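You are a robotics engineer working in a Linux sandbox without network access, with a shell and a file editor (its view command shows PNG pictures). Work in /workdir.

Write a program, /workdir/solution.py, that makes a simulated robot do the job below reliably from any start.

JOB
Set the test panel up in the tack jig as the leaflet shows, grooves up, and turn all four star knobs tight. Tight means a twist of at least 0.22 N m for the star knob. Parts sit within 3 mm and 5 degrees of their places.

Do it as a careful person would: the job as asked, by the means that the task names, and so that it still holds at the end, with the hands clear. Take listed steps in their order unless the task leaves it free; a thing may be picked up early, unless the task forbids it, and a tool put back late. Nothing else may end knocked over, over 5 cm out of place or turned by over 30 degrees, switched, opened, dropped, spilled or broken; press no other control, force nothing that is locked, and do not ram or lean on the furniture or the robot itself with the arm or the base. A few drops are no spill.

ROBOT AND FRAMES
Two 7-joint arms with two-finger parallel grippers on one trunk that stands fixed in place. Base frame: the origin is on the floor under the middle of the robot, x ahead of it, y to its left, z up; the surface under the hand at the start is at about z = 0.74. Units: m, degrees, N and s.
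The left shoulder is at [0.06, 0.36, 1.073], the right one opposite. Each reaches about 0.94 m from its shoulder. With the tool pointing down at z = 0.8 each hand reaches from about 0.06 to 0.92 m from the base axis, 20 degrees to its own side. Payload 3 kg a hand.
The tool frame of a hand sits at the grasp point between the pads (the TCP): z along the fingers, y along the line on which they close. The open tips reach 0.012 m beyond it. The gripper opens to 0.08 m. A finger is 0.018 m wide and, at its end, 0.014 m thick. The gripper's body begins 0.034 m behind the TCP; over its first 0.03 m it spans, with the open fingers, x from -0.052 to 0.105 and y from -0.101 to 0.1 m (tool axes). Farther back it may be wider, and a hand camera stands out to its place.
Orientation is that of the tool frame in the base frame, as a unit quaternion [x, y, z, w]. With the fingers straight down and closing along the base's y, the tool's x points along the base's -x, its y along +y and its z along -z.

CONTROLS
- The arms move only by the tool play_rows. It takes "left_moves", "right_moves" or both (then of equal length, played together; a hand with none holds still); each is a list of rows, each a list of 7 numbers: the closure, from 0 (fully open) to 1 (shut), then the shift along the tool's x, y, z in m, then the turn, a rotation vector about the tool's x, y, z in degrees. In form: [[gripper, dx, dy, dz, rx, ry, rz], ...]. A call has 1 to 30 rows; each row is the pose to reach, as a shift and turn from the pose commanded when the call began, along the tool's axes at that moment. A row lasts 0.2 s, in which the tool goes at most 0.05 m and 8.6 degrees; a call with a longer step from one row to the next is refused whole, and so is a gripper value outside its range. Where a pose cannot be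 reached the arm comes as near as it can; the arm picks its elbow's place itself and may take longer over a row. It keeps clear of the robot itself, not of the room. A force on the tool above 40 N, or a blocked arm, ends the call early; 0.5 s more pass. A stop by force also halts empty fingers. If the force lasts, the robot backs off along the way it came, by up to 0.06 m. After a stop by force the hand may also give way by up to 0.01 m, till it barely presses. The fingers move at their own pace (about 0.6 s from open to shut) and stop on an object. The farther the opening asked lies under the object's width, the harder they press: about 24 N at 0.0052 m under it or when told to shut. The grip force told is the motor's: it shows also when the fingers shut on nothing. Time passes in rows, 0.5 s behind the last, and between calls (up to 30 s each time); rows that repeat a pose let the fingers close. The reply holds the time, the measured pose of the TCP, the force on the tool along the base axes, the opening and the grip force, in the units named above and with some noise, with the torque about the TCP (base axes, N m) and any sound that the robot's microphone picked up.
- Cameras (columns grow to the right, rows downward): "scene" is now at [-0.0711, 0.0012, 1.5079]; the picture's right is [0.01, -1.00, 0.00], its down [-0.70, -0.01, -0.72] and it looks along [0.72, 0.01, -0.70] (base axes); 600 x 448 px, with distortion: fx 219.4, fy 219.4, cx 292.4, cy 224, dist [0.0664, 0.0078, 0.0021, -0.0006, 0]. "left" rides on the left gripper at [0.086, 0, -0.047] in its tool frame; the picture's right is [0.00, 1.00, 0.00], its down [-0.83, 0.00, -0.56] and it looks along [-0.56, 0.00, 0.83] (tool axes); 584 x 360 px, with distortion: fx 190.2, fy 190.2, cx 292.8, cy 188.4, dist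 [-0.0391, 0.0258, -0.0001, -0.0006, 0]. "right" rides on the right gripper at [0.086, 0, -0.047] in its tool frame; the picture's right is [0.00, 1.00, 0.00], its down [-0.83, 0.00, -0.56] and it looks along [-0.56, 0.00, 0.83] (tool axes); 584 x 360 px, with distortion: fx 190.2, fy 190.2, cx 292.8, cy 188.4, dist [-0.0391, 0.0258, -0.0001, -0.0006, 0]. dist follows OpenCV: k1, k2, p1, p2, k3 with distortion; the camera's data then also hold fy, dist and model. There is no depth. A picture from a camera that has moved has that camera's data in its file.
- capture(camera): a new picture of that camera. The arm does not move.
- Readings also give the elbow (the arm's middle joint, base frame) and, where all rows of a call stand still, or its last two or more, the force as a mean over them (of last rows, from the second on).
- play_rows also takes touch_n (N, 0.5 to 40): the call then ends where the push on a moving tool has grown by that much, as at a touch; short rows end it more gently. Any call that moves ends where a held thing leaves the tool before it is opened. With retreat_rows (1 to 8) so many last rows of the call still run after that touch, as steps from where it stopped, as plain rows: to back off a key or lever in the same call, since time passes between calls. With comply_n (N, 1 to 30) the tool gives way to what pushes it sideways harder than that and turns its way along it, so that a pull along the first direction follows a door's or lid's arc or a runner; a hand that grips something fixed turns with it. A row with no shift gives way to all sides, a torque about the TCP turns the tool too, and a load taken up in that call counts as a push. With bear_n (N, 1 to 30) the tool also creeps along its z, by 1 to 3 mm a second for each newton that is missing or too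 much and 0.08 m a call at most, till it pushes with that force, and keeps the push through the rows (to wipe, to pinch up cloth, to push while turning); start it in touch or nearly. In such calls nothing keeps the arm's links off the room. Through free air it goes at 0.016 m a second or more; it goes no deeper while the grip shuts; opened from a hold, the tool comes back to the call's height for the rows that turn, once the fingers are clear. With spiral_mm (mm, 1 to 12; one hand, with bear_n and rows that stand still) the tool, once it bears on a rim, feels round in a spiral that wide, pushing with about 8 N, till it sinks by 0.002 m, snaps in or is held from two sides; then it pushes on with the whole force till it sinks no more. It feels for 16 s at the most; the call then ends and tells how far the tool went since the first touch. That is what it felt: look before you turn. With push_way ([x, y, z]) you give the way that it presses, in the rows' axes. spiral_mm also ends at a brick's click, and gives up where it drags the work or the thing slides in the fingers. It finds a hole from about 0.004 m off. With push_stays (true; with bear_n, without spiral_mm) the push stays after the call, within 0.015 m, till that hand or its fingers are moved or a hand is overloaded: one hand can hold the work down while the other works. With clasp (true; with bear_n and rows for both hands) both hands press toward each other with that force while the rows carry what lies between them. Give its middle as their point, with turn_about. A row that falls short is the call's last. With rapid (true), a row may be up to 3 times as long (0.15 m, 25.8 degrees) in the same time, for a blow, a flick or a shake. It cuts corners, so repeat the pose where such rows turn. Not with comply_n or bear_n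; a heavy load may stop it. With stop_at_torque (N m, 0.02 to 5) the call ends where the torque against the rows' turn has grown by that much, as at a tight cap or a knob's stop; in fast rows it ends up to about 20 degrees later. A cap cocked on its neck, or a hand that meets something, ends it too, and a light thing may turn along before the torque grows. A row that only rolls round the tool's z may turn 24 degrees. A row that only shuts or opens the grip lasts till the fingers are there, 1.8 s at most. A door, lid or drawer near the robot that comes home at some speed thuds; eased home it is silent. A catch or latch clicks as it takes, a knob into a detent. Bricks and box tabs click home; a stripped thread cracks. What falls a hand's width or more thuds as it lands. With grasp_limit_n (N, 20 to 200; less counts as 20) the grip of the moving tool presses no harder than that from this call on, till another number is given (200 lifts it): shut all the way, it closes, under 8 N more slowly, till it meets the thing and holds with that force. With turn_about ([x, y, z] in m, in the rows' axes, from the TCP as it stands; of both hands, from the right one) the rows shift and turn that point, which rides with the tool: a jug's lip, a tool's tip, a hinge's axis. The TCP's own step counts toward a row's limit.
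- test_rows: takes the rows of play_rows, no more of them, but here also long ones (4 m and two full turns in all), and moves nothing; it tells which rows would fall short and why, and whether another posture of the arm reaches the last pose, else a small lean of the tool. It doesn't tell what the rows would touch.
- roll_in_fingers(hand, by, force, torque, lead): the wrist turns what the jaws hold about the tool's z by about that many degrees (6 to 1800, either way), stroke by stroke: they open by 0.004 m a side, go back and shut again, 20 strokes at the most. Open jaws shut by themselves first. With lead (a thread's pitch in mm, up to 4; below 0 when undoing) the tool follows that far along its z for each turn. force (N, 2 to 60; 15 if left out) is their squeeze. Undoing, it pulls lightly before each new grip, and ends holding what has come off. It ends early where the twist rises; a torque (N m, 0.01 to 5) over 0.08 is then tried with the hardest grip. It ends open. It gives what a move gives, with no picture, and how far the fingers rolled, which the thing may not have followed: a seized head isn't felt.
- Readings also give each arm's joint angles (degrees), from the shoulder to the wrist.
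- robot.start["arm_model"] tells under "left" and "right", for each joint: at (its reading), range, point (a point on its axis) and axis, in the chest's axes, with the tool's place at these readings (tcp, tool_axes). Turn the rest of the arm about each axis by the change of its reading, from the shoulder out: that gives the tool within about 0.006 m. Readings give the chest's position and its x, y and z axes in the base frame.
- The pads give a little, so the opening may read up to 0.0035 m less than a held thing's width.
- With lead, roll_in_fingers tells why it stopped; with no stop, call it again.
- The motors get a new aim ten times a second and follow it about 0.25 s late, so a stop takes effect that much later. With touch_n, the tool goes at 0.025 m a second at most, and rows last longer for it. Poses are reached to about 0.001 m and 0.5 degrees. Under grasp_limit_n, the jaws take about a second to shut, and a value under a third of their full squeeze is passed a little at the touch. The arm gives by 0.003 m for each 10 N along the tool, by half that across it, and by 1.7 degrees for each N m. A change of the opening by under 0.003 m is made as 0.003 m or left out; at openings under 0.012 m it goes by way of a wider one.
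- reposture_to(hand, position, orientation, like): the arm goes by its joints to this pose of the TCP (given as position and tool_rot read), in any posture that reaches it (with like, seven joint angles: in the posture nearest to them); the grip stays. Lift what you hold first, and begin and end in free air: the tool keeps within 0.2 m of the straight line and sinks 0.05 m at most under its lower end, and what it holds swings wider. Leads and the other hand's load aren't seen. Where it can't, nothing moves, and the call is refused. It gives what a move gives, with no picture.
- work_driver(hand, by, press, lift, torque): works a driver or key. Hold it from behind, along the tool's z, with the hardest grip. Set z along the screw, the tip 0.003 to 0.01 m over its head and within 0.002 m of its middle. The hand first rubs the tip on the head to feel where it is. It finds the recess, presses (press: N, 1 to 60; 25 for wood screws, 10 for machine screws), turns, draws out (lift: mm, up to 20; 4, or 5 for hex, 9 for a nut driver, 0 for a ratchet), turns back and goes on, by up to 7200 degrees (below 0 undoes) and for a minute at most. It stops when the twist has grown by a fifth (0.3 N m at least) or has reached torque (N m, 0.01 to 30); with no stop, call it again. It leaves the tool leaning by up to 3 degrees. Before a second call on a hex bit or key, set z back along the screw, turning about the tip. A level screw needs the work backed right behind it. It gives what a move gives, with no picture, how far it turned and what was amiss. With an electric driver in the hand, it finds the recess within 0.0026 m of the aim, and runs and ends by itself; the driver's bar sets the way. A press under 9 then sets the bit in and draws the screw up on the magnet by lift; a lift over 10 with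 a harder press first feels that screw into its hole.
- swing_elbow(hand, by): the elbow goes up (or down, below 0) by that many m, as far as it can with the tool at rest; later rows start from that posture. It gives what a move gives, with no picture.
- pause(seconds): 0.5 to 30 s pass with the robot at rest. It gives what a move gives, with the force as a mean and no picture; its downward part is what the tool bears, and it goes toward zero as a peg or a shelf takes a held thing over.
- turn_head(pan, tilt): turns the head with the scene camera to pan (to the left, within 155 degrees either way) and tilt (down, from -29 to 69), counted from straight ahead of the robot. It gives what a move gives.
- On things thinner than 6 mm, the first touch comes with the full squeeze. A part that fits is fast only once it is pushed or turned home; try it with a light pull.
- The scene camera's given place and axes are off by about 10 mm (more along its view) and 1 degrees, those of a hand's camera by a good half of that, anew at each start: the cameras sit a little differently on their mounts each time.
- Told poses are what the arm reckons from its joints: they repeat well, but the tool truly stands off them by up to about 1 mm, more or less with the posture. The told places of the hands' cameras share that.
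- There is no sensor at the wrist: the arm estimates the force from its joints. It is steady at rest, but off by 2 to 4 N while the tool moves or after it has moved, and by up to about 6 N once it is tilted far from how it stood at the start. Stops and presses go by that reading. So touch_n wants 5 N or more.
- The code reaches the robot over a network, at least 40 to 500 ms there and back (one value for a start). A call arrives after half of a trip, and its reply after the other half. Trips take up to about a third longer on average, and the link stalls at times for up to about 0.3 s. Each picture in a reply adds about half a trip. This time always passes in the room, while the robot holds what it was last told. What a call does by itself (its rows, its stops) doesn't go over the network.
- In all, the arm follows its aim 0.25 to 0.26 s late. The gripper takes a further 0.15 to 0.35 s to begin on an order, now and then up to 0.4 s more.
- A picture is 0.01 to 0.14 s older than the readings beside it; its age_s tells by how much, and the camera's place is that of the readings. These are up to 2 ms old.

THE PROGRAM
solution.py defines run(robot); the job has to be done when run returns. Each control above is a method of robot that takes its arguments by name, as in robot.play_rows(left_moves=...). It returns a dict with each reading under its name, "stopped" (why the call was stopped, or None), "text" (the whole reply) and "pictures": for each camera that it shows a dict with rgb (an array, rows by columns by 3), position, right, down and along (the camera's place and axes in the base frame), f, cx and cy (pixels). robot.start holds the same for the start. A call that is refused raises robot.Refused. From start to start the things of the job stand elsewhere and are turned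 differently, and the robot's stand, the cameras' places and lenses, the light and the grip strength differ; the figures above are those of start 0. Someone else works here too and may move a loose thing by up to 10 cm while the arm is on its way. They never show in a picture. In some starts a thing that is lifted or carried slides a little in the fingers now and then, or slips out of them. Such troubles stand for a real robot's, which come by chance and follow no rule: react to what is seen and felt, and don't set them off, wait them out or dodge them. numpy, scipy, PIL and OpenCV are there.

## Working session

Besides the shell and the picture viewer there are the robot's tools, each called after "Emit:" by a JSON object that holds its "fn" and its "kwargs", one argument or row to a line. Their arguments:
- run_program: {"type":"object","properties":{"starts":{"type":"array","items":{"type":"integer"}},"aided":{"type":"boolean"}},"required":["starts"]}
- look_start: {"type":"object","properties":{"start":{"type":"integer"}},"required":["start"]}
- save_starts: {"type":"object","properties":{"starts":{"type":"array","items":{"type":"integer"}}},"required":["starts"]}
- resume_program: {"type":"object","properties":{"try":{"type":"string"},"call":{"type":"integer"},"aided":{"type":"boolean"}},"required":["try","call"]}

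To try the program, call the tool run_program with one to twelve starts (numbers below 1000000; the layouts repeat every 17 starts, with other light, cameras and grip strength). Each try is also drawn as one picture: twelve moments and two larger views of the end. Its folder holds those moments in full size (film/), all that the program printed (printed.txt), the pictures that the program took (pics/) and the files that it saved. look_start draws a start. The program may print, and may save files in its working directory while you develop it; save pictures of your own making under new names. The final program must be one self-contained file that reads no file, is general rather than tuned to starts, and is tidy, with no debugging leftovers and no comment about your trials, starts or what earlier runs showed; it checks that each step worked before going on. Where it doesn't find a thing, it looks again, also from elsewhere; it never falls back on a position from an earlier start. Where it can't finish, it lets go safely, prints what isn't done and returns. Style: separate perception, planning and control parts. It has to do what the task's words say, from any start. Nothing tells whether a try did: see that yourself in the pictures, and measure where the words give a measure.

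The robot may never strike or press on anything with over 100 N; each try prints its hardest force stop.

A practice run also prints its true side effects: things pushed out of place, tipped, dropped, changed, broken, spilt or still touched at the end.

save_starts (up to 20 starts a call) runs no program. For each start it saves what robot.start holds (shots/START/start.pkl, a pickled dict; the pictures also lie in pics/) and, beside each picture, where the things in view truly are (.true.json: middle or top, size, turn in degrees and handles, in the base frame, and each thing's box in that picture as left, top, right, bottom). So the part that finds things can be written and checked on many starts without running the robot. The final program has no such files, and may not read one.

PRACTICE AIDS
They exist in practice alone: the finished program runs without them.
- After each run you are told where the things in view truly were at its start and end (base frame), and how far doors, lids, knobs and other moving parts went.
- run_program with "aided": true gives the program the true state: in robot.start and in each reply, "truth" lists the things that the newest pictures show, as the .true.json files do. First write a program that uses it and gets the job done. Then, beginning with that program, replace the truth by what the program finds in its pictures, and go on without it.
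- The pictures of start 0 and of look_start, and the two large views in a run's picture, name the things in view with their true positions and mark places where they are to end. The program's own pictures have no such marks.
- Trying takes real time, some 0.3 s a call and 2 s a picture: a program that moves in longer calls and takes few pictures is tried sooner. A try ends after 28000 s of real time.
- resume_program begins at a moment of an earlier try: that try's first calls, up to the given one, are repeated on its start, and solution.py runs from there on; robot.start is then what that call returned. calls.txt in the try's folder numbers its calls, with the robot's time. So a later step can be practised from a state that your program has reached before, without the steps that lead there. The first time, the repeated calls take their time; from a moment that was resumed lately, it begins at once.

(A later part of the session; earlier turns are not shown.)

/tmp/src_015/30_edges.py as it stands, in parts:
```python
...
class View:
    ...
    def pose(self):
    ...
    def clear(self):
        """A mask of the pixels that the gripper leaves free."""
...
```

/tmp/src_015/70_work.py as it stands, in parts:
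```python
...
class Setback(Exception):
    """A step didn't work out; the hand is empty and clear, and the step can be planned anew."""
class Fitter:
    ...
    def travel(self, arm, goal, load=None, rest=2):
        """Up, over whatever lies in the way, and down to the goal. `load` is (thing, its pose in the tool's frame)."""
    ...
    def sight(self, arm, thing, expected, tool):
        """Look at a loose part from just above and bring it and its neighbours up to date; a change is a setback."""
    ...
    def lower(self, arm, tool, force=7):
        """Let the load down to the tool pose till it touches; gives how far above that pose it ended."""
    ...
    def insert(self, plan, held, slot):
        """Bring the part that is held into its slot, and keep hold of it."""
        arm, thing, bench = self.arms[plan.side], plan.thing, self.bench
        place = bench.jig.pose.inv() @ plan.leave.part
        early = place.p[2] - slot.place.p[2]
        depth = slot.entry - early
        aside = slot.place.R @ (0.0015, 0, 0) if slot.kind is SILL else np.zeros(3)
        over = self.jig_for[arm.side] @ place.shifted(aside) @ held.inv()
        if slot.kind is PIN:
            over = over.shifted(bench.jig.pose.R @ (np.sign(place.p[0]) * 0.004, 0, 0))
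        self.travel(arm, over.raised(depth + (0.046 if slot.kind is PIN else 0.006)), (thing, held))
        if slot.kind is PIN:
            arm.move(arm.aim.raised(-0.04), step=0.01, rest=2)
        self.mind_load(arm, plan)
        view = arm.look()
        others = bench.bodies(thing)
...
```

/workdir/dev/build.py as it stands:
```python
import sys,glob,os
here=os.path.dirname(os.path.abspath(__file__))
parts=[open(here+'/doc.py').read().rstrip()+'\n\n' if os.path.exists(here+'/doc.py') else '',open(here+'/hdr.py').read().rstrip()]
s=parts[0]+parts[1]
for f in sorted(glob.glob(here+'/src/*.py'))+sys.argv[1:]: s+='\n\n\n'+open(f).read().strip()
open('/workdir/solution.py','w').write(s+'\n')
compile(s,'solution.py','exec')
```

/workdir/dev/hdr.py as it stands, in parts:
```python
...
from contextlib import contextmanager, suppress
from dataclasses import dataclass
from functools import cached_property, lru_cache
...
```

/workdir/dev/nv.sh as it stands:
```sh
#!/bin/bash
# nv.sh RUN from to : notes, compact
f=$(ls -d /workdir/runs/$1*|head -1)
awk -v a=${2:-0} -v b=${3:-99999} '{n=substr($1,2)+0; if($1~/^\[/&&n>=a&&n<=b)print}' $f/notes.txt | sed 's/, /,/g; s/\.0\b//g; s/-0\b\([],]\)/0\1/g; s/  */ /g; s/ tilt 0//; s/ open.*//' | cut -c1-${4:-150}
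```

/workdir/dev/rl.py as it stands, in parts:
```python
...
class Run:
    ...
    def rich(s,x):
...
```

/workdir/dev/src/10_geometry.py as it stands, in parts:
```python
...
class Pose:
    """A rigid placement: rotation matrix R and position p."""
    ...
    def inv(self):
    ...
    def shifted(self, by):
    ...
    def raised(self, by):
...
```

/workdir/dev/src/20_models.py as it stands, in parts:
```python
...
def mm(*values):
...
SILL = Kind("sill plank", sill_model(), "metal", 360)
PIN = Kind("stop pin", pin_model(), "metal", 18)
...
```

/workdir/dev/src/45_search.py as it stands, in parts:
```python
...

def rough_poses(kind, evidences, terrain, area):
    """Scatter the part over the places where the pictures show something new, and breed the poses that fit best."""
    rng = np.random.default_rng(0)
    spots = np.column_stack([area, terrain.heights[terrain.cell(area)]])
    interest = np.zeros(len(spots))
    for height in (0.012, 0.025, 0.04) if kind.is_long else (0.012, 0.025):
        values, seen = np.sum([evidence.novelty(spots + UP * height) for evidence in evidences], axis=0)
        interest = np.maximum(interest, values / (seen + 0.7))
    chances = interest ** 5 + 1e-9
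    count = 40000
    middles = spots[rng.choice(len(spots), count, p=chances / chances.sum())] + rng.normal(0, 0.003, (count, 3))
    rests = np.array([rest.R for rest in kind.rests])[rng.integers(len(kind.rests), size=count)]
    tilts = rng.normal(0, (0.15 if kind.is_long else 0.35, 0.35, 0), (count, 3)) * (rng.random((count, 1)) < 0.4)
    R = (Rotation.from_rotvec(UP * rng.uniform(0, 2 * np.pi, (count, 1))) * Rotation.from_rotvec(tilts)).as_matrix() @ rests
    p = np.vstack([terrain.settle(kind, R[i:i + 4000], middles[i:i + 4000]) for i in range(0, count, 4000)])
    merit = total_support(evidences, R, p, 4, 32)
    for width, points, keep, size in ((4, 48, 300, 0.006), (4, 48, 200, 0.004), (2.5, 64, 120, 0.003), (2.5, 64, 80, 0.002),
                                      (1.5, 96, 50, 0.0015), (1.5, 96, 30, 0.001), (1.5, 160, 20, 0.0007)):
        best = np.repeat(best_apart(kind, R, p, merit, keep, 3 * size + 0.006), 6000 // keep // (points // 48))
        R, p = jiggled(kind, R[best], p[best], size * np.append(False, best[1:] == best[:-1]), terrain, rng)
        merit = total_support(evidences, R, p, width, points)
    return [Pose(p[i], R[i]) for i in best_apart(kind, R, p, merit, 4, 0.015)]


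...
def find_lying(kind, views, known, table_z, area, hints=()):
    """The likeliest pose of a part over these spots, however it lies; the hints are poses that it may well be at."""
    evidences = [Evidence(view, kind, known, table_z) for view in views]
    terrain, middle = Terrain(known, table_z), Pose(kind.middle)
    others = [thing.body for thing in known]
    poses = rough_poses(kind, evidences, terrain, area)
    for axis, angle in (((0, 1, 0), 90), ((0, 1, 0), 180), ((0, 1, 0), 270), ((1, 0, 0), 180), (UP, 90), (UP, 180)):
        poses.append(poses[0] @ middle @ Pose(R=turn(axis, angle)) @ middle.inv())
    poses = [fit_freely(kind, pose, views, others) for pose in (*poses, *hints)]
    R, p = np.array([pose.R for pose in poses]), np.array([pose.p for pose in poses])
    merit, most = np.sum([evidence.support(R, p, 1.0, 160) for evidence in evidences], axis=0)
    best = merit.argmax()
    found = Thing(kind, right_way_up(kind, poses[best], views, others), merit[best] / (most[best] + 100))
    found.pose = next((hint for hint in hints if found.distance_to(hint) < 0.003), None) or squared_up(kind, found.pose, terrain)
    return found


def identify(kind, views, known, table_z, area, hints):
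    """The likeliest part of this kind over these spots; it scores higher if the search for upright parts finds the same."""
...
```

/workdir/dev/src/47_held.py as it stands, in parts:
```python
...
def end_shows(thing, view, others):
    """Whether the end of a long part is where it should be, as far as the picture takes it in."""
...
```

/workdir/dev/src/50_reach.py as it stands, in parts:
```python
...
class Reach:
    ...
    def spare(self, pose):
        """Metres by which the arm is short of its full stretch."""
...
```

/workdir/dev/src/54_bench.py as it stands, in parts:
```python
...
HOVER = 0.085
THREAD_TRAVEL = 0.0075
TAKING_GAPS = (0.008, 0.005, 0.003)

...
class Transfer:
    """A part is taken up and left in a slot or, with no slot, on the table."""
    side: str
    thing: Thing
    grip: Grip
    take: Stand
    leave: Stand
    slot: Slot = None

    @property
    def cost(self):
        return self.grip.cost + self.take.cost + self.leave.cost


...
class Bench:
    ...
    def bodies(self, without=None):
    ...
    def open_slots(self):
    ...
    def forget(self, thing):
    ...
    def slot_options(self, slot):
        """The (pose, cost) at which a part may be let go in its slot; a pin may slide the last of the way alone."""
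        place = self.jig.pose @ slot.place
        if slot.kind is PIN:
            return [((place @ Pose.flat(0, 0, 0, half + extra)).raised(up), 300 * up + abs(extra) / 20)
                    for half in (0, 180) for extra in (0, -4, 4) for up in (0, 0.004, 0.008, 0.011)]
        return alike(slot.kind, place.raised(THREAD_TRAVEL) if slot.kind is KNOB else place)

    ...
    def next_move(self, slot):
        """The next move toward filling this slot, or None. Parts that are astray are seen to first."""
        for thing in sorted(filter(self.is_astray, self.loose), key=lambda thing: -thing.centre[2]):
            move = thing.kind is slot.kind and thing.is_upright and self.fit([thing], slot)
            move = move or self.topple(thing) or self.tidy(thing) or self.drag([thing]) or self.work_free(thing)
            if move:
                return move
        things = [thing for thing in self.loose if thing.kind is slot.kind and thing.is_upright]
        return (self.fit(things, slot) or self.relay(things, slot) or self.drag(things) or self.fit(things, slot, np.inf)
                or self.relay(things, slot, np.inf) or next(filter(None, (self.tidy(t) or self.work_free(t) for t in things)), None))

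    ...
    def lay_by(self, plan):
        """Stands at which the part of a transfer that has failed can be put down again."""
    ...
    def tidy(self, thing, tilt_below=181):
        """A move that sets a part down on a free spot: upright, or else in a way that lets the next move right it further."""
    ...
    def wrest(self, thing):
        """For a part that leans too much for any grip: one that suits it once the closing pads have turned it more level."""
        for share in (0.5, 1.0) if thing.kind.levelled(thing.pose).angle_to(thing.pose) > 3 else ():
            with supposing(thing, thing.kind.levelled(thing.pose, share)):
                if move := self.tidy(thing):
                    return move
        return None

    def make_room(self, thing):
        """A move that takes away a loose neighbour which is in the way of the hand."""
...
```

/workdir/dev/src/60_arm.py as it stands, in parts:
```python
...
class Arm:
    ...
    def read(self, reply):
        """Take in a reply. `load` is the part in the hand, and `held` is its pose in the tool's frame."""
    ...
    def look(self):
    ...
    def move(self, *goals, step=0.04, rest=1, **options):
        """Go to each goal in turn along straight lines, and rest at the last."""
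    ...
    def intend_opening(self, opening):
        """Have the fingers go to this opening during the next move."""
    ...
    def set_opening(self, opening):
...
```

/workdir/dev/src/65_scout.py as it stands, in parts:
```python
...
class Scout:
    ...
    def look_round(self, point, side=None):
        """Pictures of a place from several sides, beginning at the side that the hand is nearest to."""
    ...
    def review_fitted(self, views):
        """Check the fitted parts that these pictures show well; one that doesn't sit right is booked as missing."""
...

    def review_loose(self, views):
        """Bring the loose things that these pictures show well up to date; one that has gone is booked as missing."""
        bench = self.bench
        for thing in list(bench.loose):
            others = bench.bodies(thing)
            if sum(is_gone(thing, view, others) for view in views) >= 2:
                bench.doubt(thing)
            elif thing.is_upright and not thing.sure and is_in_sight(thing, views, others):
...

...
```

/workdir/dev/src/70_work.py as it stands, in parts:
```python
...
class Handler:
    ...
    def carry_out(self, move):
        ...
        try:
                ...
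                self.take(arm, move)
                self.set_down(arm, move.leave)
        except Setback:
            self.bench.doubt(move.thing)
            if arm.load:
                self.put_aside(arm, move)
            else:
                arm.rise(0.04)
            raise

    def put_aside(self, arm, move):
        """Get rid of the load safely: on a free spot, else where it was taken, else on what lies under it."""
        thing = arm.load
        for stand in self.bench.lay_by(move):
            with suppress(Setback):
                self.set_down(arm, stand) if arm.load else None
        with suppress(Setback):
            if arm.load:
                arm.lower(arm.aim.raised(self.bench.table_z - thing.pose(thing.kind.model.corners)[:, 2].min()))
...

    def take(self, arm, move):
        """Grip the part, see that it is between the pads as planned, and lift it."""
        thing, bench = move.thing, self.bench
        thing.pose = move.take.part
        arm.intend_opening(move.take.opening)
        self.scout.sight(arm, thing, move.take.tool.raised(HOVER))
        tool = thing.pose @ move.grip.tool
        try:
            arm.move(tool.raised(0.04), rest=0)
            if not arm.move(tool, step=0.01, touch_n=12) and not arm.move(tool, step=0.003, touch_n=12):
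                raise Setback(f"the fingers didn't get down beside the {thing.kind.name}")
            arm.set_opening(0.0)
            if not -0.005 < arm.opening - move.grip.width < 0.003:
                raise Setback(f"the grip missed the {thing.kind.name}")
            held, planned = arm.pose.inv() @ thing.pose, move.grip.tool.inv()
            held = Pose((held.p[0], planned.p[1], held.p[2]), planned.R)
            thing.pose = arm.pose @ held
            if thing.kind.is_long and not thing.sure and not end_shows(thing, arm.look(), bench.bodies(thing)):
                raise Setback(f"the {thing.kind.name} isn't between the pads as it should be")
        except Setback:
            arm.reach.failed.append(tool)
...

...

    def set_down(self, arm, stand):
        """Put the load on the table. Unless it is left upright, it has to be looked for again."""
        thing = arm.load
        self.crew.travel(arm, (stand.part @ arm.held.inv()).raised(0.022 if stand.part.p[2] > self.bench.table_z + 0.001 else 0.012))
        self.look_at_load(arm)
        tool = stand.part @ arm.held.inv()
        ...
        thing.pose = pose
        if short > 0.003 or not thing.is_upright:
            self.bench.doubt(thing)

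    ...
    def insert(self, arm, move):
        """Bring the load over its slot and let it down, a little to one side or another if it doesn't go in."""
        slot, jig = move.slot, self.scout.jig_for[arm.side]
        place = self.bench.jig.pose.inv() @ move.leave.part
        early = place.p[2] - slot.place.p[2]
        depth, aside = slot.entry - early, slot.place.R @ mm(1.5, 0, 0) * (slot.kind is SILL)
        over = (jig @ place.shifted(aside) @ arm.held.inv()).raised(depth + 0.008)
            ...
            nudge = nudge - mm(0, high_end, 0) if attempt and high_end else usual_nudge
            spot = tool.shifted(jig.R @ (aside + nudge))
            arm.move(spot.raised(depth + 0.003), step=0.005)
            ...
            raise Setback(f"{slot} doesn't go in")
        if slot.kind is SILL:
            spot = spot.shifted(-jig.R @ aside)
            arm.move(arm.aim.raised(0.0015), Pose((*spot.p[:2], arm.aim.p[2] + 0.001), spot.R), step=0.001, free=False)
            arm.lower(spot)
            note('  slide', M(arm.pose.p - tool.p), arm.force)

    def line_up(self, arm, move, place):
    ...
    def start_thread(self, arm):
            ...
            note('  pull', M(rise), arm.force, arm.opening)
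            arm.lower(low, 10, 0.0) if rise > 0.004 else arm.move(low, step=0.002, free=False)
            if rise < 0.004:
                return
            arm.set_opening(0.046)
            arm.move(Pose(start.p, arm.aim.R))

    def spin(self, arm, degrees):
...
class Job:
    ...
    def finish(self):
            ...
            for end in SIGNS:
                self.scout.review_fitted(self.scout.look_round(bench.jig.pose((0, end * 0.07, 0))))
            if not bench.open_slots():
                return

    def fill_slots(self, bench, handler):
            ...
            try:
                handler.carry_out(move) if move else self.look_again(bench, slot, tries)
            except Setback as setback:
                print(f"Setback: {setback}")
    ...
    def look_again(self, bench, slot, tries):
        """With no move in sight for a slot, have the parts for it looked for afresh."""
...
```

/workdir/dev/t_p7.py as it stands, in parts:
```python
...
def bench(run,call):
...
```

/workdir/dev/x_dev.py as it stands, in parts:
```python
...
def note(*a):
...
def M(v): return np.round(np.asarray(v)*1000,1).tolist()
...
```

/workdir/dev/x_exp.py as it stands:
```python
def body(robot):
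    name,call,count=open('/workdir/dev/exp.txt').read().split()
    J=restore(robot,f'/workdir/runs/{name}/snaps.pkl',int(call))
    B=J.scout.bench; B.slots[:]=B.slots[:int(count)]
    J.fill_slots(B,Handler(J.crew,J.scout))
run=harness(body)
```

```bash
cd /workdir/dev; python - <<'EOF'
p='src/54_bench.py'; s=open(p).read()
s=s.replace('''    """A part is taken up and left in a slot or, with no slot, on the table."""
''','''    """A part is taken up and left in a slot or, with no slot, on the table. It may lie off the planned pose by `slack`."""
''').replace('''    slot: Slot = None

    @property''','''    slot: Slot = None
    slack: float = 0.0

    @property''').replace('''                if move := self.tidy(thing):
                    return move
        return None

    def make_room''','''                if move := self.tidy(thing):
                    return replace(move, slack=0.012)
        return None

    def make_room''')
open(p,'w').write(s)
p='src/70_work.py'; s=open(p).read()
s=s.replace('''                self.set_down(arm, move.leave)
''','''                self.set_down(arm, move.leave, move.slack)
''')
s=s.replace('''        thing, bench = move.thing, self.bench
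        thing.pose = move.take.part
        arm.intend_opening(move.take.opening)
        self.scout.sight(arm, thing, move.take.tool.raised(HOVER))
        tool = thing.pose @ move.grip.tool
        try:
            arm.move(tool.raised(0.04), rest=0)
            if not arm.move(tool, step=0.01, touch_n=12) and not arm.move(tool, step=0.003, touch_n=12):
                raise Setback(f"the fingers didn't get down beside the {thing.kind.name}")
            arm.set_opening(0.0)
            if not -0.005 < arm.opening - move.grip.width < 0.003:
                raise Setback(f"the grip missed the {thing.kind.name}")
            held, planned = arm.pose.inv() @ thing.pose, move.grip.tool.inv()
            held = Pose((held.p[0], planned.p[1], held.p[2]), planned.R)
            thing.pose = arm.pose @ held
            if thing.kind.is_long and not thing.sure and not end_shows(thing, arm.look(), bench.bodies(thing)):
''','''        thing, bench = move.thing, self.bench
        thing.pose = thing.pose if move.slack else move.take.part
        arm.intend_opening(move.take.opening)
        self.scout.sight(arm, thing, move.take.tool.raised(HOVER))
        tool = move.take.tool if move.slack else thing.pose @ move.grip.tool
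        try:
            arm.move(tool.raised(0.04), rest=0)
            is_down = arm.move(tool, step=0.01, touch_n=12) or arm.move(tool, step=0.003, touch_n=12)
            if not is_down and np.linalg.norm(arm.pose.p - tool.p) > move.slack:
                raise Setback(f"the fingers didn't get down beside the {thing.kind.name}")
            arm.set_opening(0.0)
            if not max(move.grip.width - 0.005 - move.slack, 0.007) < arm.opening < move.grip.width + 0.003 + move.slack:
                raise Setback(f"the grip missed the {thing.kind.name}")
            planned = move.grip.tool.inv()
            held = Pose((arm.pose.inv() @ tool @ planned).p * (1, 0, 1) + planned.p * (0, 1, 0), planned.R)
            thing.pose = arm.pose @ held
            if thing.kind.is_long and not thing.sure and not end_shows(thing, arm.look(), bench.bodies(thing)):
''')
s=s.replace('''    def set_down(self, arm, stand):
        """Put the load on the table. Unless it is left upright, it has to be looked for again."""
        thing = arm.load
        self.crew.travel(arm, (stand.part @ arm.held.inv()).raised(0.022 if stand.part.p[2] > self.bench.table_z + 0.001 else 0.012))
''','''    def set_down(self, arm, stand, slack=0.0):
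        """Put the load on the table. Unless it is surely left upright, it has to be looked for again."""
        thing, hover = arm.load, 0.022 if stand.part.p[2] > self.bench.table_z + 0.001 else 0.012
        self.crew.travel(arm, (stand.part @ arm.held.inv()).raised(hover + slack))
''').replace('''        if short > 0.003 or not thing.is_upright:
''','''        if short > 0.003 or slack or not thing.is_upright:
''')
open(p,'w').write(s)
p='src/45_search.py'; s=open(p).read()
s=s.replace('''def rough_poses(kind, evidences, terrain, area):
    """Scatter the part over the places where the pictures show something new, and breed the poses that fit best."""
''','''def tumbled(kind, hints, count, rng):
    """Orientations and middles that a long part may come to if it falls from one of these poses and rolls over."""
    hints = [hints[i] for i in rng.integers(len(hints), size=count)]
    R = np.array([hint.R for hint in hints]) @ Rotation.from_rotvec(rng.normal(0, (0.04, 0.9, 0.05), (count, 3)) * (0, 1, 0)).as_matrix()
    R = Rotation.from_rotvec(rng.normal(0, 0.04, (count, 3))).as_matrix() @ R
    return R, np.array([hint(kind.middle) for hint in hints]) + rng.normal(0, (0.014, 0.008, 0), (count, 3))


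def rough_poses(kind, evidences, terrain, area, hints):
    """Scatter the part over the places where the pictures show something new, and breed the poses that fit best."""
''').replace("rng.normal(0, (0.04, 0.9, 0.05), (count, 3)) * (0, 1, 0)","rng.normal(0, (0, 0.9, 0), (count, 3))").replace('''@ rests
    p = np.vstack''','''@ rests
    if kind.is_long and hints:
        R[:8000], middles[:8000] = tumbled(kind, hints, 8000, rng)
    p = np.vstack''').replace("poses = rough_poses(kind, evidences, terrain, area)","poses = rough_poses(kind, evidences, terrain, area, hints)")
open(p,'w').write(s)
EOF
cat hdr.py; sed -i 's/from dataclasses import dataclass$/from dataclasses import dataclass, replace/' hdr.py; time python t_id.py '03[125]_start*' plank bar | cut -c1-150 | tail -70
```

```text
import itertools
from collections import Counter
from contextlib import contextmanager, suppress
from dataclasses import dataclass
from functools import cached_property, lru_cache

import cv2
import numpy as np
from scipy.ndimage import minimum_filter1d
from scipy.spatial import ConvexHull
from scipy.spatial.transform import Rotation
Still running in the background as job /tmp/bash_jobs.1000/c77c41f32cd1 (pid 11790).
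```

```bash
ps aux --sort=-%cpu | head -5 | cut -c1-150; cat /tmp/bash_jobs.1000/c77c41f32cd1/stdout | tail -70
```

```text
USER       PID %CPU %MEM    VSZ   RSS TTY      STAT START   TIME COMMAND
root        51  0.4  0.0      0     0 ?        S    Dec24   4:24 [kswapd0]
import itertools
from collections import Counter
from contextlib import contextmanager, suppress
from dataclasses import dataclass
from functools import cached_property, lru_cache

import cv2
import numpy as np
from scipy.ndimage import minimum_filter1d
from scipy.spatial import ConvexHull
from scipy.spatial.transform import Rotation
```

```bash
kill -- -$(cat /tmp/bash_jobs.1000/c77c41f32cd1/pid); cd /workdir/dev; cat > t_id.py <<'EOF'
# re-run logged identify calls whose area holds such a thing that isn't known, and compare with the truth
from rl import *
import sys,time
def err(res,t):
    c=[x for x in t if x['name']==res.kind.name]
    if not c: return None
    x=min(c,key=lambda x:np.linalg.norm(x['centre']-res.centre)); tl=res.pose.tilt
    return round(np.linalg.norm(x['centre']-res.centre)*1e3,1),x['tilt'],round(tl)
ok=lambda e:bool(e and e[0]<3.5 and abs(e[1]-e[2])<10)
names=[os.path.basename(d) for d in sorted(glob.glob('/workdir/runs/'+sys.argv[1]))][int(sys.argv[2])::2]
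for name in names:
    r=Run(name); cnt=0
    for f,n,a,k,res,t in r.log:
        if f!='identify' or not any(w in a[0][1] for w in sys.argv[3:]): continue
        res=r.rich(res); e0=err(res,t)
        known=[r.rich(x) for x in a[2]]
        there=[x for x in t if x['name']==res.kind.name and np.linalg.norm(a[4]-x['centre'][:2],axis=1).min()<0.005 and not any(np.linalg.norm(k.centre-x['centre'])<0.01 for k in known)]
        if not there or ok(e0) or cnt>4: continue
        cnt+=1
        fnd=identify(*r.rich(a)); e1=err(fnd,t); r.v.clear()
        print(name,n,res.kind.name,len(a[5]),ok(e1),round(res.score,2),round(fnd.score,2),e0,e1,flush=True)
EOF
(timeout 500 python t_id.py '03[125]_start*' 0 plank bar & timeout 500 python t_id.py '03[125]_start*' 1 plank bar; wait) | sed 's/np.float64//g' | cut -c1-150
```

```text
032_start53 685 clamp bar 3 False 0.72 0.72 ((1.8), 180, 0) ((1.8), 180, 0)
031_start56 360 sill plank 2 False 0.19 0.09 ((187.4), 8, 96) ((17.5), 8, 25)
032_start53 693 clamp bar 1 False 0.68 0.68 ((1.2), 180, 0) ((1.2), 180, 0)
031_start56 522 backing bar 2 False 0.06 0.09 ((165.1), 0, 88) ((140.1), 0, 33)
031_start56 542 backing bar 2 False 0.1 0.04 ((126.4), 2, 56) ((114.2), 2, 27)
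035_start60 382 sill plank 3 True 0.24 0.21 ((185.4), 53, 142) ((2.2), 53, 53)
035_start60 398 sill plank 3 True 0.14 0.3 ((38.8), 53, 153) ((1.9), 53, 53)
035_start60 423 sill plank 3 True 0.21 0.24 ((199.1), 52, 90) ((1.6), 52, 52)
035_start60 431 sill plank 3 True 0.19 0.17 ((204.1), 52, 90) ((1.9), 52, 52)
035_start60 439 sill plank 3 True 0.17 0.3 ((20.2), 52, 152) ((1.8), 52, 52)
```

```bash
cd /workdir/dev; echo "035_start60 406 9" > exp.txt; python build.py x_dev.py x_exp.py; grep -n "^406\|^407" ../runs/035_start60/calls.txt | cut -c1-150
```

```text
406:406 1159.9 s capture
407:407 1186.1 s play_rows
```

Emit:
{"fn": "resume_program", "kwargs": {
  "try": "035_start60",
  "call": 406,
  "aided": true
}}

```text
start 60: the program ran to its end; ended at 1799 s after 246 calls; force stops 0; side effects: none; picture: runs/036_start60/film.png
truly, at the start (base frame, m): stop pin middle [0.739, -0.194, 0.77], turned -81.0 degrees; stop pin middle [0.747, -0.245, 0.77], turned -81.0 degrees; stop pin middle [0.754, -0.297, 0.77], turned -81.0 degrees; stop pin middle [0.762, -0.348, 0.77], turned -81.0 degrees; backing bar middle [0.557, 0.351, 0.747], turned -89.0 degrees; sill plank middle [0.898, 0.295, 0.759], turned -104.0 degrees; clamp bar middle [0.835, -0.262, 0.746], turned -90.0 degrees; backing bar middle [0.612, 0.297, 0.747], turned -91.0 degrees; sill plank middle [0.702, 0.368, 0.759], turned 97.0 degrees; clamp bar middle [0.912, -0.148, 0.746], turned -100.0 degrees; middle plank middle [0.794, 0.308, 0.751], turned -89.0 degrees; run-off tab middle [0.617, -0.15, 0.758], turned -93.0 degrees; run-off tab middle [0.567, -0.173, 0.758], turned -72.0 degrees; run-off tab middle [0.574, -0.286, 0.758], turned -62.0 degrees; run-off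 tab middle [0.607, -0.4, 0.758], turned -68.0 degrees; star knob middle [0.678, -0.166, 0.753], turned 6.0 degrees
truly, at the end (base frame, m): stop pin middle [0.739, -0.194, 0.77], turned -81.0 degrees; stop pin middle [0.747, -0.245, 0.77], turned -81.0 degrees; stop pin middle [0.754, -0.297, 0.77], turned -81.0 degrees; stop pin middle [0.762, -0.348, 0.77], turned -81.0 degrees; sill plank middle [0.803, 0.051, 0.794], turned -90.0 degrees; clamp bar middle [0.835, -0.262, 0.746], turned -90.0 degrees; sill plank middle [0.707, 0.05, 0.794], turned 90.0 degrees; clamp bar middle [0.912, -0.148, 0.746], turned -100.0 degrees; middle plank middle [0.755, 0.05, 0.786], turned -90.0 degrees; run-off tab middle [0.733, -0.046, 0.779], turned -90.0 degrees; run-off tab middle [0.777, 0.146, 0.778], turned -90.0 degrees; run-off tab middle [0.733, 0.146, 0.778], turned 90.0 degrees; run-off tab middle [0.777, -0.046, 0.778], turned -90.0 degrees; star knob middle [0.678, -0.166, 0.753], turned 6.0 degrees; star knob middle [0.662, -0.227, 0.753], turned -19.0 degrees; star knob middle [0.6, -0.311, 0.753], turned -72.0 degrees
Setback: the sill plank slipped out of the fingers
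Setback: the far sill plank doesn't go in
Setback: the far sill plank doesn't go in
Setback: the far sill plank doesn't go in
```

```bash
cd /workdir/dev; ./nv.sh 036_start60 0 9999 140 | cut -c1-140 | head -120
```

```text
[406] MOVE sill plank left 0.5 [710.9,51,796.4] tilt 90>90 lean 0>0 w 22 to [706.1,350.4,764.7] t=0
[414] SETBACK the sill plank slipped out of the fingers
[422] review sill plank 0.86 [0.6,0,0] [0,0,-0.1]
[422] search sill plank [697.1,350.9,800.9] at [718.2,351.2,764.7] 90 0.56 true [0.8,-0.2,0.3] yaw 0.1 tilt 90
[422] sits the near left run-off tab 4 0.84 [-0.9,0.1,0] [0,0,0] true [0,0,-0.5] yaw 0
[422] DRAG sill plank [737.2,351.2,764.7] [57,-0.1,0] lean 90 t=1215
[436] review sill plank 0.72 [-0.8,0,0] [0,0,0]
[436] search sill plank [775.1,350.8,764.7] at [741.6,351.6,758.7] 0 0.58 true [0.4,-0.6,0.3] yaw 0
[436] sits the far left run-off tab 4 0.79 [-1.2,0.1,0] [0,0,0.2] true [0,0,-0.5] yaw 0
[436] FIT the near sill plank left 0 [14,0.6,37.4] lean 10 t=1257
[438] sight 0.81 [-0.1,0.3,0] [0,0,-0.1] true [0.3,-0.3,0.3] yaw 0.1
[444] slide -0.9 0.72
[444] held [0.4,0.4,0.1] [0,0,-0.1] true [0.4,-0.2,-0.2] yaw 0.2
[446] lower [-0.1,-0.5,-0.7] [ 0.3 -0.5 -3.3]
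[448] slide [1,0.2,-0.8] [-0.5 0.9 1. ]
[451] sits the near sill plank 1 0.83 [-0.1,0.7,0] [0,0,0] true [-0.5,0,0] yaw 0
[451] DRAG sill plank [897.5,295.6,739.7] [-92.9,24.3,0] lean 24 t=1299
[453] sight 0.81 [-1.9,-0.2,0] [0,0,0.2] true [2.4,-0.9,0.3] yaw 0.5
[458] dragged 0.81 [-3.6,0.1,0] [0,0,-0.1]
[458] FIT the far sill plank left 1.6 [14,1,38] lean 16 t=1318
[461] sight 0.78 [1.1,1.5,0] [0,0,0] true [0.7,-0.7,0.3] yaw -0.4
[468] slide -0.8 0.76
[468] held [0.9,0.5,0.3] [0,0.1,-0.1] true [0.9,-0.7,0.3] yaw -0.2
[470] lower [0.3,-0.1,10] [ 1.2 -0.6 -4.3]
[471] firm [0.4,-0.1,9.8] [ 0.9 0.4 -4.5]
[473] slide -1 0.8
[473] held [-0.1,0.1,0] [0,0.1,0] true [0.7,-1.2,0.1] yaw 0
[475] lower [0.2,-0.1,18.4] [-2.4 -0.8 -5. ]
[476] firm [0.4,-0.3,15.6] [-2.2 -0.7 -5. ]
[478] slide -1.2 0.68
[478] held [0.2,0,0] [0,-3.7,0.1] true [1.2,-1.2,0.3] yaw -0.4 tilt 4
[480] lower [-0.2,0.2,10.1] [-0.9 0.5 -4.2]
[481] firm [-0.1,0,9.8] [-1. 0.1 -4.8]
[483] slide -0.9 0.79
[483] held [0,0,0] [0,0.1,0] true [0.9,-0.5,0.3] yaw 0.3
[485] lower [0.3,0.5,10.1] [-0.1 0.3 -4.2]
[486] firm [0.5,0.2,9.7] [ 0.5 -0.1 -5.1]
[488] slide -1.1 0.76
[488] held [0.1,0.1,0] [0,0.1,0.1] true [0.4,-0.5,0.4] yaw 0 tilt 1
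[490] lower [0.6,0.2,9.9] [ 1.4 2.5 -4.4]
[491] firm [0.3,-0.7,10.1] [ 1.9 0.2 -4.6]
[493] slide -1.1 0.76
[493] held [0,0,0] [0,0.1,0] true [1,-0.2,1.1] yaw 0.1 tilt 1
[495] lower [-0.5,0.2,15.5] [ 0.3 -0.2 -5.2]
[496] firm [-0.5,0.4,15.6] [ 0.5 -0.6 -3.1]
[498] slide -0.6 0.72
[498] held [-0.1,-0.1,0] [0,-2.4,-0.1] true [1.4,-0.8,1] yaw -0.2 tilt 3
[500] lower [0.9,-0.6,17.4] [-1.1 -0.5 -7.4]
[501] firm [0.4,0.4,15.2] [-0.1 0.3 -5.6]
[505] slide -0.2 0.59
[505] held [0.8,-0.2,0.3] [0,-4.2,0] true [1,-0.9,0.5] yaw -0.3 tilt 4
[506] set down -0.1
[509] SETBACK the far sill plank doesn't go in
[517] search sill plank [690.1,380.8,758.7] at [689.6,380.2,758.7] 0 0.62 true [0.4,-0.2,0.3] yaw 0.3
[517] FIT the far sill plank left 2.3 [14,1,38] lean 16 t=1456
[520] sight 0.75 [-0.1,0.4,0] [0,0,0.1] true [0.5,-0.6,0.3] yaw 0.2
[527] slide -0.9 0.77
[527] held [1,0.5,0.3] [0,0.1,-0.1] true [1,-0.5,0.8] yaw 0.1
[529] lower [0.3,0,10.1] [ 0. 0.1 -5.3]
[530] firm [-0.1,0.3,9.9] [ 0.2 0.2 -4.9]
[532] slide -1 0.8
[532] held [-0.1,0.1,0] [0,0.1,0] true [1.1,-0.5,0.1] yaw 0
[534] lower [0,-0.3,20] [ 0.7 1.2 -5.2]
[535] firm [-0.1,0,15] [ 0.6 0.7 -5. ]
[537] slide -0.7 0.66
[537] held [0.1,0,0] [0,-2.8,0] true [1.3,-0.3,0.3] yaw 0.4 tilt 4
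[539] lower [0,0.3,9.5] [-1.6 0.2 -4.2]
[540] firm [0.2,0.6,9.5] [-0.3 -0.5 -3.8]
[542] slide -1 0.74
[542] held [0.1,0.1,0] [0,0.1,0.1] true [0.6,-1.1,0.7] yaw -0.4 tilt 1
[544] lower [-0.5,0.2,15.3] [-1.8 -0.1 -5.1]
[545] firm [-0.3,0.4,15.3] [-1.1 -0.1 -4.5]
[547] slide -0.7 0.68
[547] held [0,-0.1,0] [0,-2.2,0] true [0.9,-0.4,0.3] yaw 0 tilt 3
[549] lower [0.5,0.6,9.5] [ 0. -2. -5.]
[550] firm [-0.2,-0.3,9.6] [ 0.4 -2.2 -3.6]
[552] slide -1.7 0.8
[552] held [0.1,-0.1,0] [0,0,0.1] true [1.3,-0.8,0.6] yaw 0 tilt 1
[554] lower [-0.2,0,16.1] [-0.7 0.3 -5.3]
[555] firm [0,-0.2,15.1] [-0.7 0. -4.7]
[557] slide -0.6 0.69
[557] held [0,0,0] [0,-2.3,-0.1] true [1.2,-0.4,0.4] yaw 0.1 tilt 4
[559] lower [0.3,0,17.8] [-1. -0.5 -5.5]
[560] firm [-0.1,0.3,14.8] [ 0.3 -0.3 -5.4]
[564] slide -0.2 0.62
[564] held [0.6,-0.1,0.3] [0,-3.4,0] true [0.9,-0.8,0.6] yaw 0.1 tilt 4
[565] set down 0.6
[568] SETBACK the far sill plank doesn't go in
[576] search sill plank [691.1,382.3,758.7] at [690.3,381.8,758.7] 0 0.63 true [0.7,-0.8,0.3] yaw 0.2
[576] FIT the far sill plank left 2.9 [14,2,39] lean 34 t=1600
[579] sight 0.73 [-0.4,0.9,0] [0,0,0.1] true [1,-1.6,0.3] yaw 0.2
[586] slide -0.7 0.83
[586] held [1,0.6,0.7] [-0.1,0.1,0.1] true [0.7,-0.6,0.9] yaw -0.4
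[588] lower [0.1,0.1,9.9] [-0.7 -2.1 -5.1]
[589] firm [0.3,0,9.4] [-0.9 -2.2 -5.5]
[591] slide -0.6 0.82
[591] held [0,0,0] [0,0,0] true [1.3,-1.1,0.5] yaw 0
[593] lower [-0.5,-0.4,15.7] [-0.3 -0.6 -5.1]
[594] firm [-0.9,-0.9,15.5] [-0.4 -1.2 -3.5]
[596] slide -0.3 0.68
[596] held [-0.4,-0.1,-0.3] [0,-2.4,-0.1] true [0.6,-1.2,0.6] yaw 0 tilt 4
[598] lower [0.2,0.2,9.6] [-1.3 -1.9 -5.4]
[599] firm [0.3,0.5,9.6] [-0.8 -1.3 -3.5]
[601] slide -0.7 0.76
[601] held [0.3,0.2,0.2] [-0.1,0.1,0.1] true [1,-0.6,0.4] yaw 0 tilt 1
[603] lower [0,0.2,9.7] [-0.6 0.2 -3.9]
[604] firm [0.3,0,10] [ 0. -0.6 -3.4]
[606] slide -0.7 0.72
[606] held [0.2,0,0.2] [-0.1,0.1,0.1] true [1.5,-0.5,0.7] yaw 0.2 tilt 1
[608] lower [-0.3,-0.5,10] [-1. -1.4 -4.7]
[609] firm [0,-0.3,9.8] [-0.5 -1.6 -2.3]
[611] slide -0.6 0.69
[611] held [0,0,0] [0,0.1,0] true [1.2,-1,0.8] yaw 0.3 tilt 1
[613] lower [-0.3,-0.8,16.9] [-1.2 -2.3 -5.5]
[614] firm [-0.1,0.2,12.8] [-0.2 0.3 -3.9]
[616] slide -0.3 0.71
[616] held [-0.1,-0.1,-0.1] [0.2,-4.6,-0.3] true [0.7,-1.5,0.6] yaw -0.4 tilt 6
[618] lower [-0.7,-0.9,19.4] [-1.9 -2.4 -4.3]
[619] firm [0.3,0.1,7.5] [-1.8 -3.3 -6.4]
[623] slide -0.3 0.68
```

```bash
cd /workdir/dev; python - <<'EOF'
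p='src/70_work.py'; s=open(p).read()
s=s.replace("slot.place.R @ mm(1.5, 0, 0) * (slot.kind is SILL)","slot.place.R @ mm(3.2, 0, 0) * (slot.kind is SILL)")
s=s.replace('''            if arm.load:
                self.put_aside(arm, move)
            else:
''','''            if arm.load:
                self.put_aside(arm, move)
                if move.slot:
                    self.scout.inspect(move.slot.place.p)
            else:
''')
s=s.replace('''        for stand in self.bench.lay_by(move):
            with suppress(Setback):
                self.set_down(arm, stand) if arm.load else None
''','''        for stand in self.bench.lay_by(move):
            with suppress(Setback):
                if arm.load:
                    self.set_down(arm, stand)
''')
s=s.replace('''            arm.lower(low, 10, 0.0) if rise > 0.004 else arm.move(low, step=0.002, free=False)
            if rise < 0.004:
                return
''','''            if rise < 0.004:
                arm.move(low, step=0.002, free=False)
                return
            arm.lower(low, 10, 0.0)
''')
s=s.replace('''                handler.carry_out(move) if move else self.look_again(bench, slot, tries)
''','''                if move:
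                    handler.carry_out(move)
                else:
                    self.look_again(bench, slot, tries)
''')
s=s.replace('''                self.scout.review_fitted(self.scout.look_round(bench.jig.pose((0, end * 0.07, 0))))
''','''                self.scout.inspect((0, end * 0.07, 0))
''')
open(p,'w').write(s)
p='src/65_scout.py'; s=open(p).read()
s=s.replace('''    def review_loose(self, views):''','''    def inspect(self, spot):
        """Check the fitted parts round this spot of the jig."""
        self.review_fitted(self.look_round(self.bench.jig.pose(spot)))

    def review_loose(self, views):''')
open(p,'w').write(s)
EOF
cat > /tmp/t.py <<'EOF'
from t_p7 import *
for run in ('030_start47','030_start49','030_start51'):
    B=bench(run,45)
    while B.open_slots():
        slot=B.open_slots()[0]; m=B.next_move(slot)
        if isinstance(m,Transfer) and m.slot and slot.kind is SILL: print(slot,m.side,round(B.reaches[m.side].spare(m.leave.tool)*1e3),round(B.reaches[m.side].spare(m.leave.tool.raised(.03))*1e3))
        if isinstance(m,Drag): m.thing.pose=m.thing.pose.shifted(m.shifts[-1])
        elif m.slot: B.forget(m.thing); m.thing.pose=B.jig.pose@slot.place; B.fitted[slot]=m.thing
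        else: m.thing.pose=m.leave.part
        if slot.kind is PIN: break
EOF
cp /tmp/t.py t_tmp.py; python t_tmp.py; sed -n 80,130p x_dev.py; cat build.py
```

```text
the near sill plank left 83 85
the far sill plank left 7 9
the near sill plank left 83 84
the far sill plank left 6 8
the near sill plank left 83 85
the far sill plank left 7 9
def lean_of(T): return round(np.degrees(np.arcsin(np.clip(T.R[2,0],-1,1))))
def describe(J,slot,m):
    snapshot(J); t=f't={CLOCK[0]:.0f}'
    if m is None: return f'NO MOVE {slot} {t}'
    if isinstance(m,Drag): return f'DRAG {m.thing.kind.name} {M(m.thing.pose.p)} {M(m.shifts[-1])} lean {lean_of(m.press.tool)} {t}'
    if m.slot: return f'FIT {slot} {m.side} {m.cost:.1f} {M(m.grip.tool.p)} lean {lean_of(m.grip.tool)} {t}'
    return f'MOVE {m.thing.kind.name} {m.side} {m.cost:.1f} {M(m.thing.centre)} tilt {m.take.part.tilt:.0f}>{m.leave.part.tilt:.0f} lean {lean_of(m.take.tool)}>{lean_of(m.leave.tool)} w {M(m.grip.width)} to {M(m.leave.part.p)} {t}'
def dump():
    cams={id(c):(plain(c.told),c.error,c.table_tone) for p,c,o,n in VIEWS if c}
    pickle.dump((LOG,[(p,cams.get(id(c)),o,n) for p,c,o,n in VIEWS]),open('log.pkl','wb'))
def harness(body):
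    def run(robot):
        try: body(Spy(robot))
        except Exception: note(traceback.format_exc()); print(traceback.format_exc().strip().split("\n")[-1])
        dump()
    return run

_run=run
run=harness(_run)
import sys,glob,os
here=os.path.dirname(os.path.abspath(__file__))
parts=[open(here+'/doc.py').read().rstrip()+'\n\n' if os.path.exists(here+'/doc.py') else '',open(here+'/hdr.py').read().rstrip()]
s=parts[0]+parts[1]
for f in sorted(glob.glob(here+'/src/*.py'))+sys.argv[1:]: s+='\n\n\n'+open(f).read().strip()
open('/workdir/solution.py','w').write(s+'\n')
compile(s,'solution.py','exec')
```

```bash
cd /workdir/dev; python - <<'EOF'
p='src/70_work.py'; s=open(p).read()
s=s.replace('''        depth, aside = slot.entry - early, slot.place.R @ mm(3.2, 0, 0) * (slot.kind is SILL)
        over = (jig @ place.shifted(aside) @ arm.held.inv()).raised(depth + 0.008)
''','''        depth = slot.entry - early
        over = (jig @ place @ arm.held.inv()).raised(depth + 0.008)
''').replace("spot = tool.shifted(jig.R @ (aside + nudge))","spot = tool.shifted(jig.R @ nudge)")
s=s.replace('''        if slot.kind is SILL:
            spot = spot.shifted(-jig.R @ aside)
            arm.move(arm.aim.raised(0.0015), Pose((*spot.p[:2], arm.aim.p[2] + 0.001), spot.R), step=0.001, free=False)
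            arm.lower(spot)
            note('  slide', M(arm.pose.p - tool.p), arm.force)
''','''        if slot.kind is SILL:
            home = tool.shifted(jig.R @ (nudge * (0, 1, 0) - slot.place.R @ SILL_ASIDE))
            arm.move(arm.aim.raised(0.0015), Pose((*home.p[:2], arm.aim.p[2] + 0.001), home.R), step=0.001, free=False)
            arm.lower(home)
            note('  slide', M(arm.pose.p - home.p), arm.force)
''')
s=s.replace('''        """Bring the load over its slot and let it down, a little to one side or another if it doesn't go in."""
''','''        """Bring the load over its slot and let it down, a little to one side or another if it doesn't go in.

        A sill plank comes down outside its place and is then slid against the middle plank.
        """
''')
open(p,'w').write(s)
p='src/54_bench.py'; s=open(p).read()
s=s.replace('''TAKING_GAPS = (''','''SILL_ASIDE = mm(3.2, 0, 0)
TAKING_GAPS = (''')
s=s.replace('''        """The (pose, cost) at which a part may be let go in its slot; a pin may slide the last of the way alone."""
        place = self.jig.pose @ slot.place
''','''        """The (pose, cost) to which a part is let down at its slot; a pin may slide the last of the way alone."""
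        place = self.jig.pose @ slot.place
        if slot.kind is SILL:
            return [(place @ Pose(SILL_ASIDE), 0.0)]
''')
open(p,'w').write(s)
EOF
sed -i 's/print(slot,m.side,/print(slot,m.side,round(m.cost,1),M(m.grip.tool.p),/' t_tmp.py; python t_tmp.py; grep -n "leave.part\|slot_options" src/*.py | cut -c1-140
```

```text
the near sill plank left 0.0 [14.0, 0.6, 37.4] 86 88
the far sill plank left 1.9 [14.0, 1.4, 38.5] 9 11
the near sill plank left 0.0 [14.0, 0.6, 37.4] 86 87
the far sill plank left 2.6 [14.0, 11.0, 38.0] 6 8
the near sill plank left 0.0 [14.0, 0.6, 37.4] 86 88
the far sill plank left 2.2 [14.0, 1.4, 38.5] 9 12
src/54_bench.py:154:    def slot_options(self, slot):
src/54_bench.py:205:        move = self.transfer(things, self.slot_options(slot), slot)
src/54_bench.py:227:                with supposing(thing, first.leave.part if first else spot):
src/54_bench.py:251:                left = thing.kind.levelled(move.leave.part)
src/54_bench.py:279:            given.append(best.leave.part)
src/70_work.py:149:        place = self.bench.jig.pose.inv() @ move.leave.part
```

```bash
cd /workdir/dev; python build.py x_dev.py; rm -rf old/src_037; cp -r src old/src_037
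```

```text
(no output)
```

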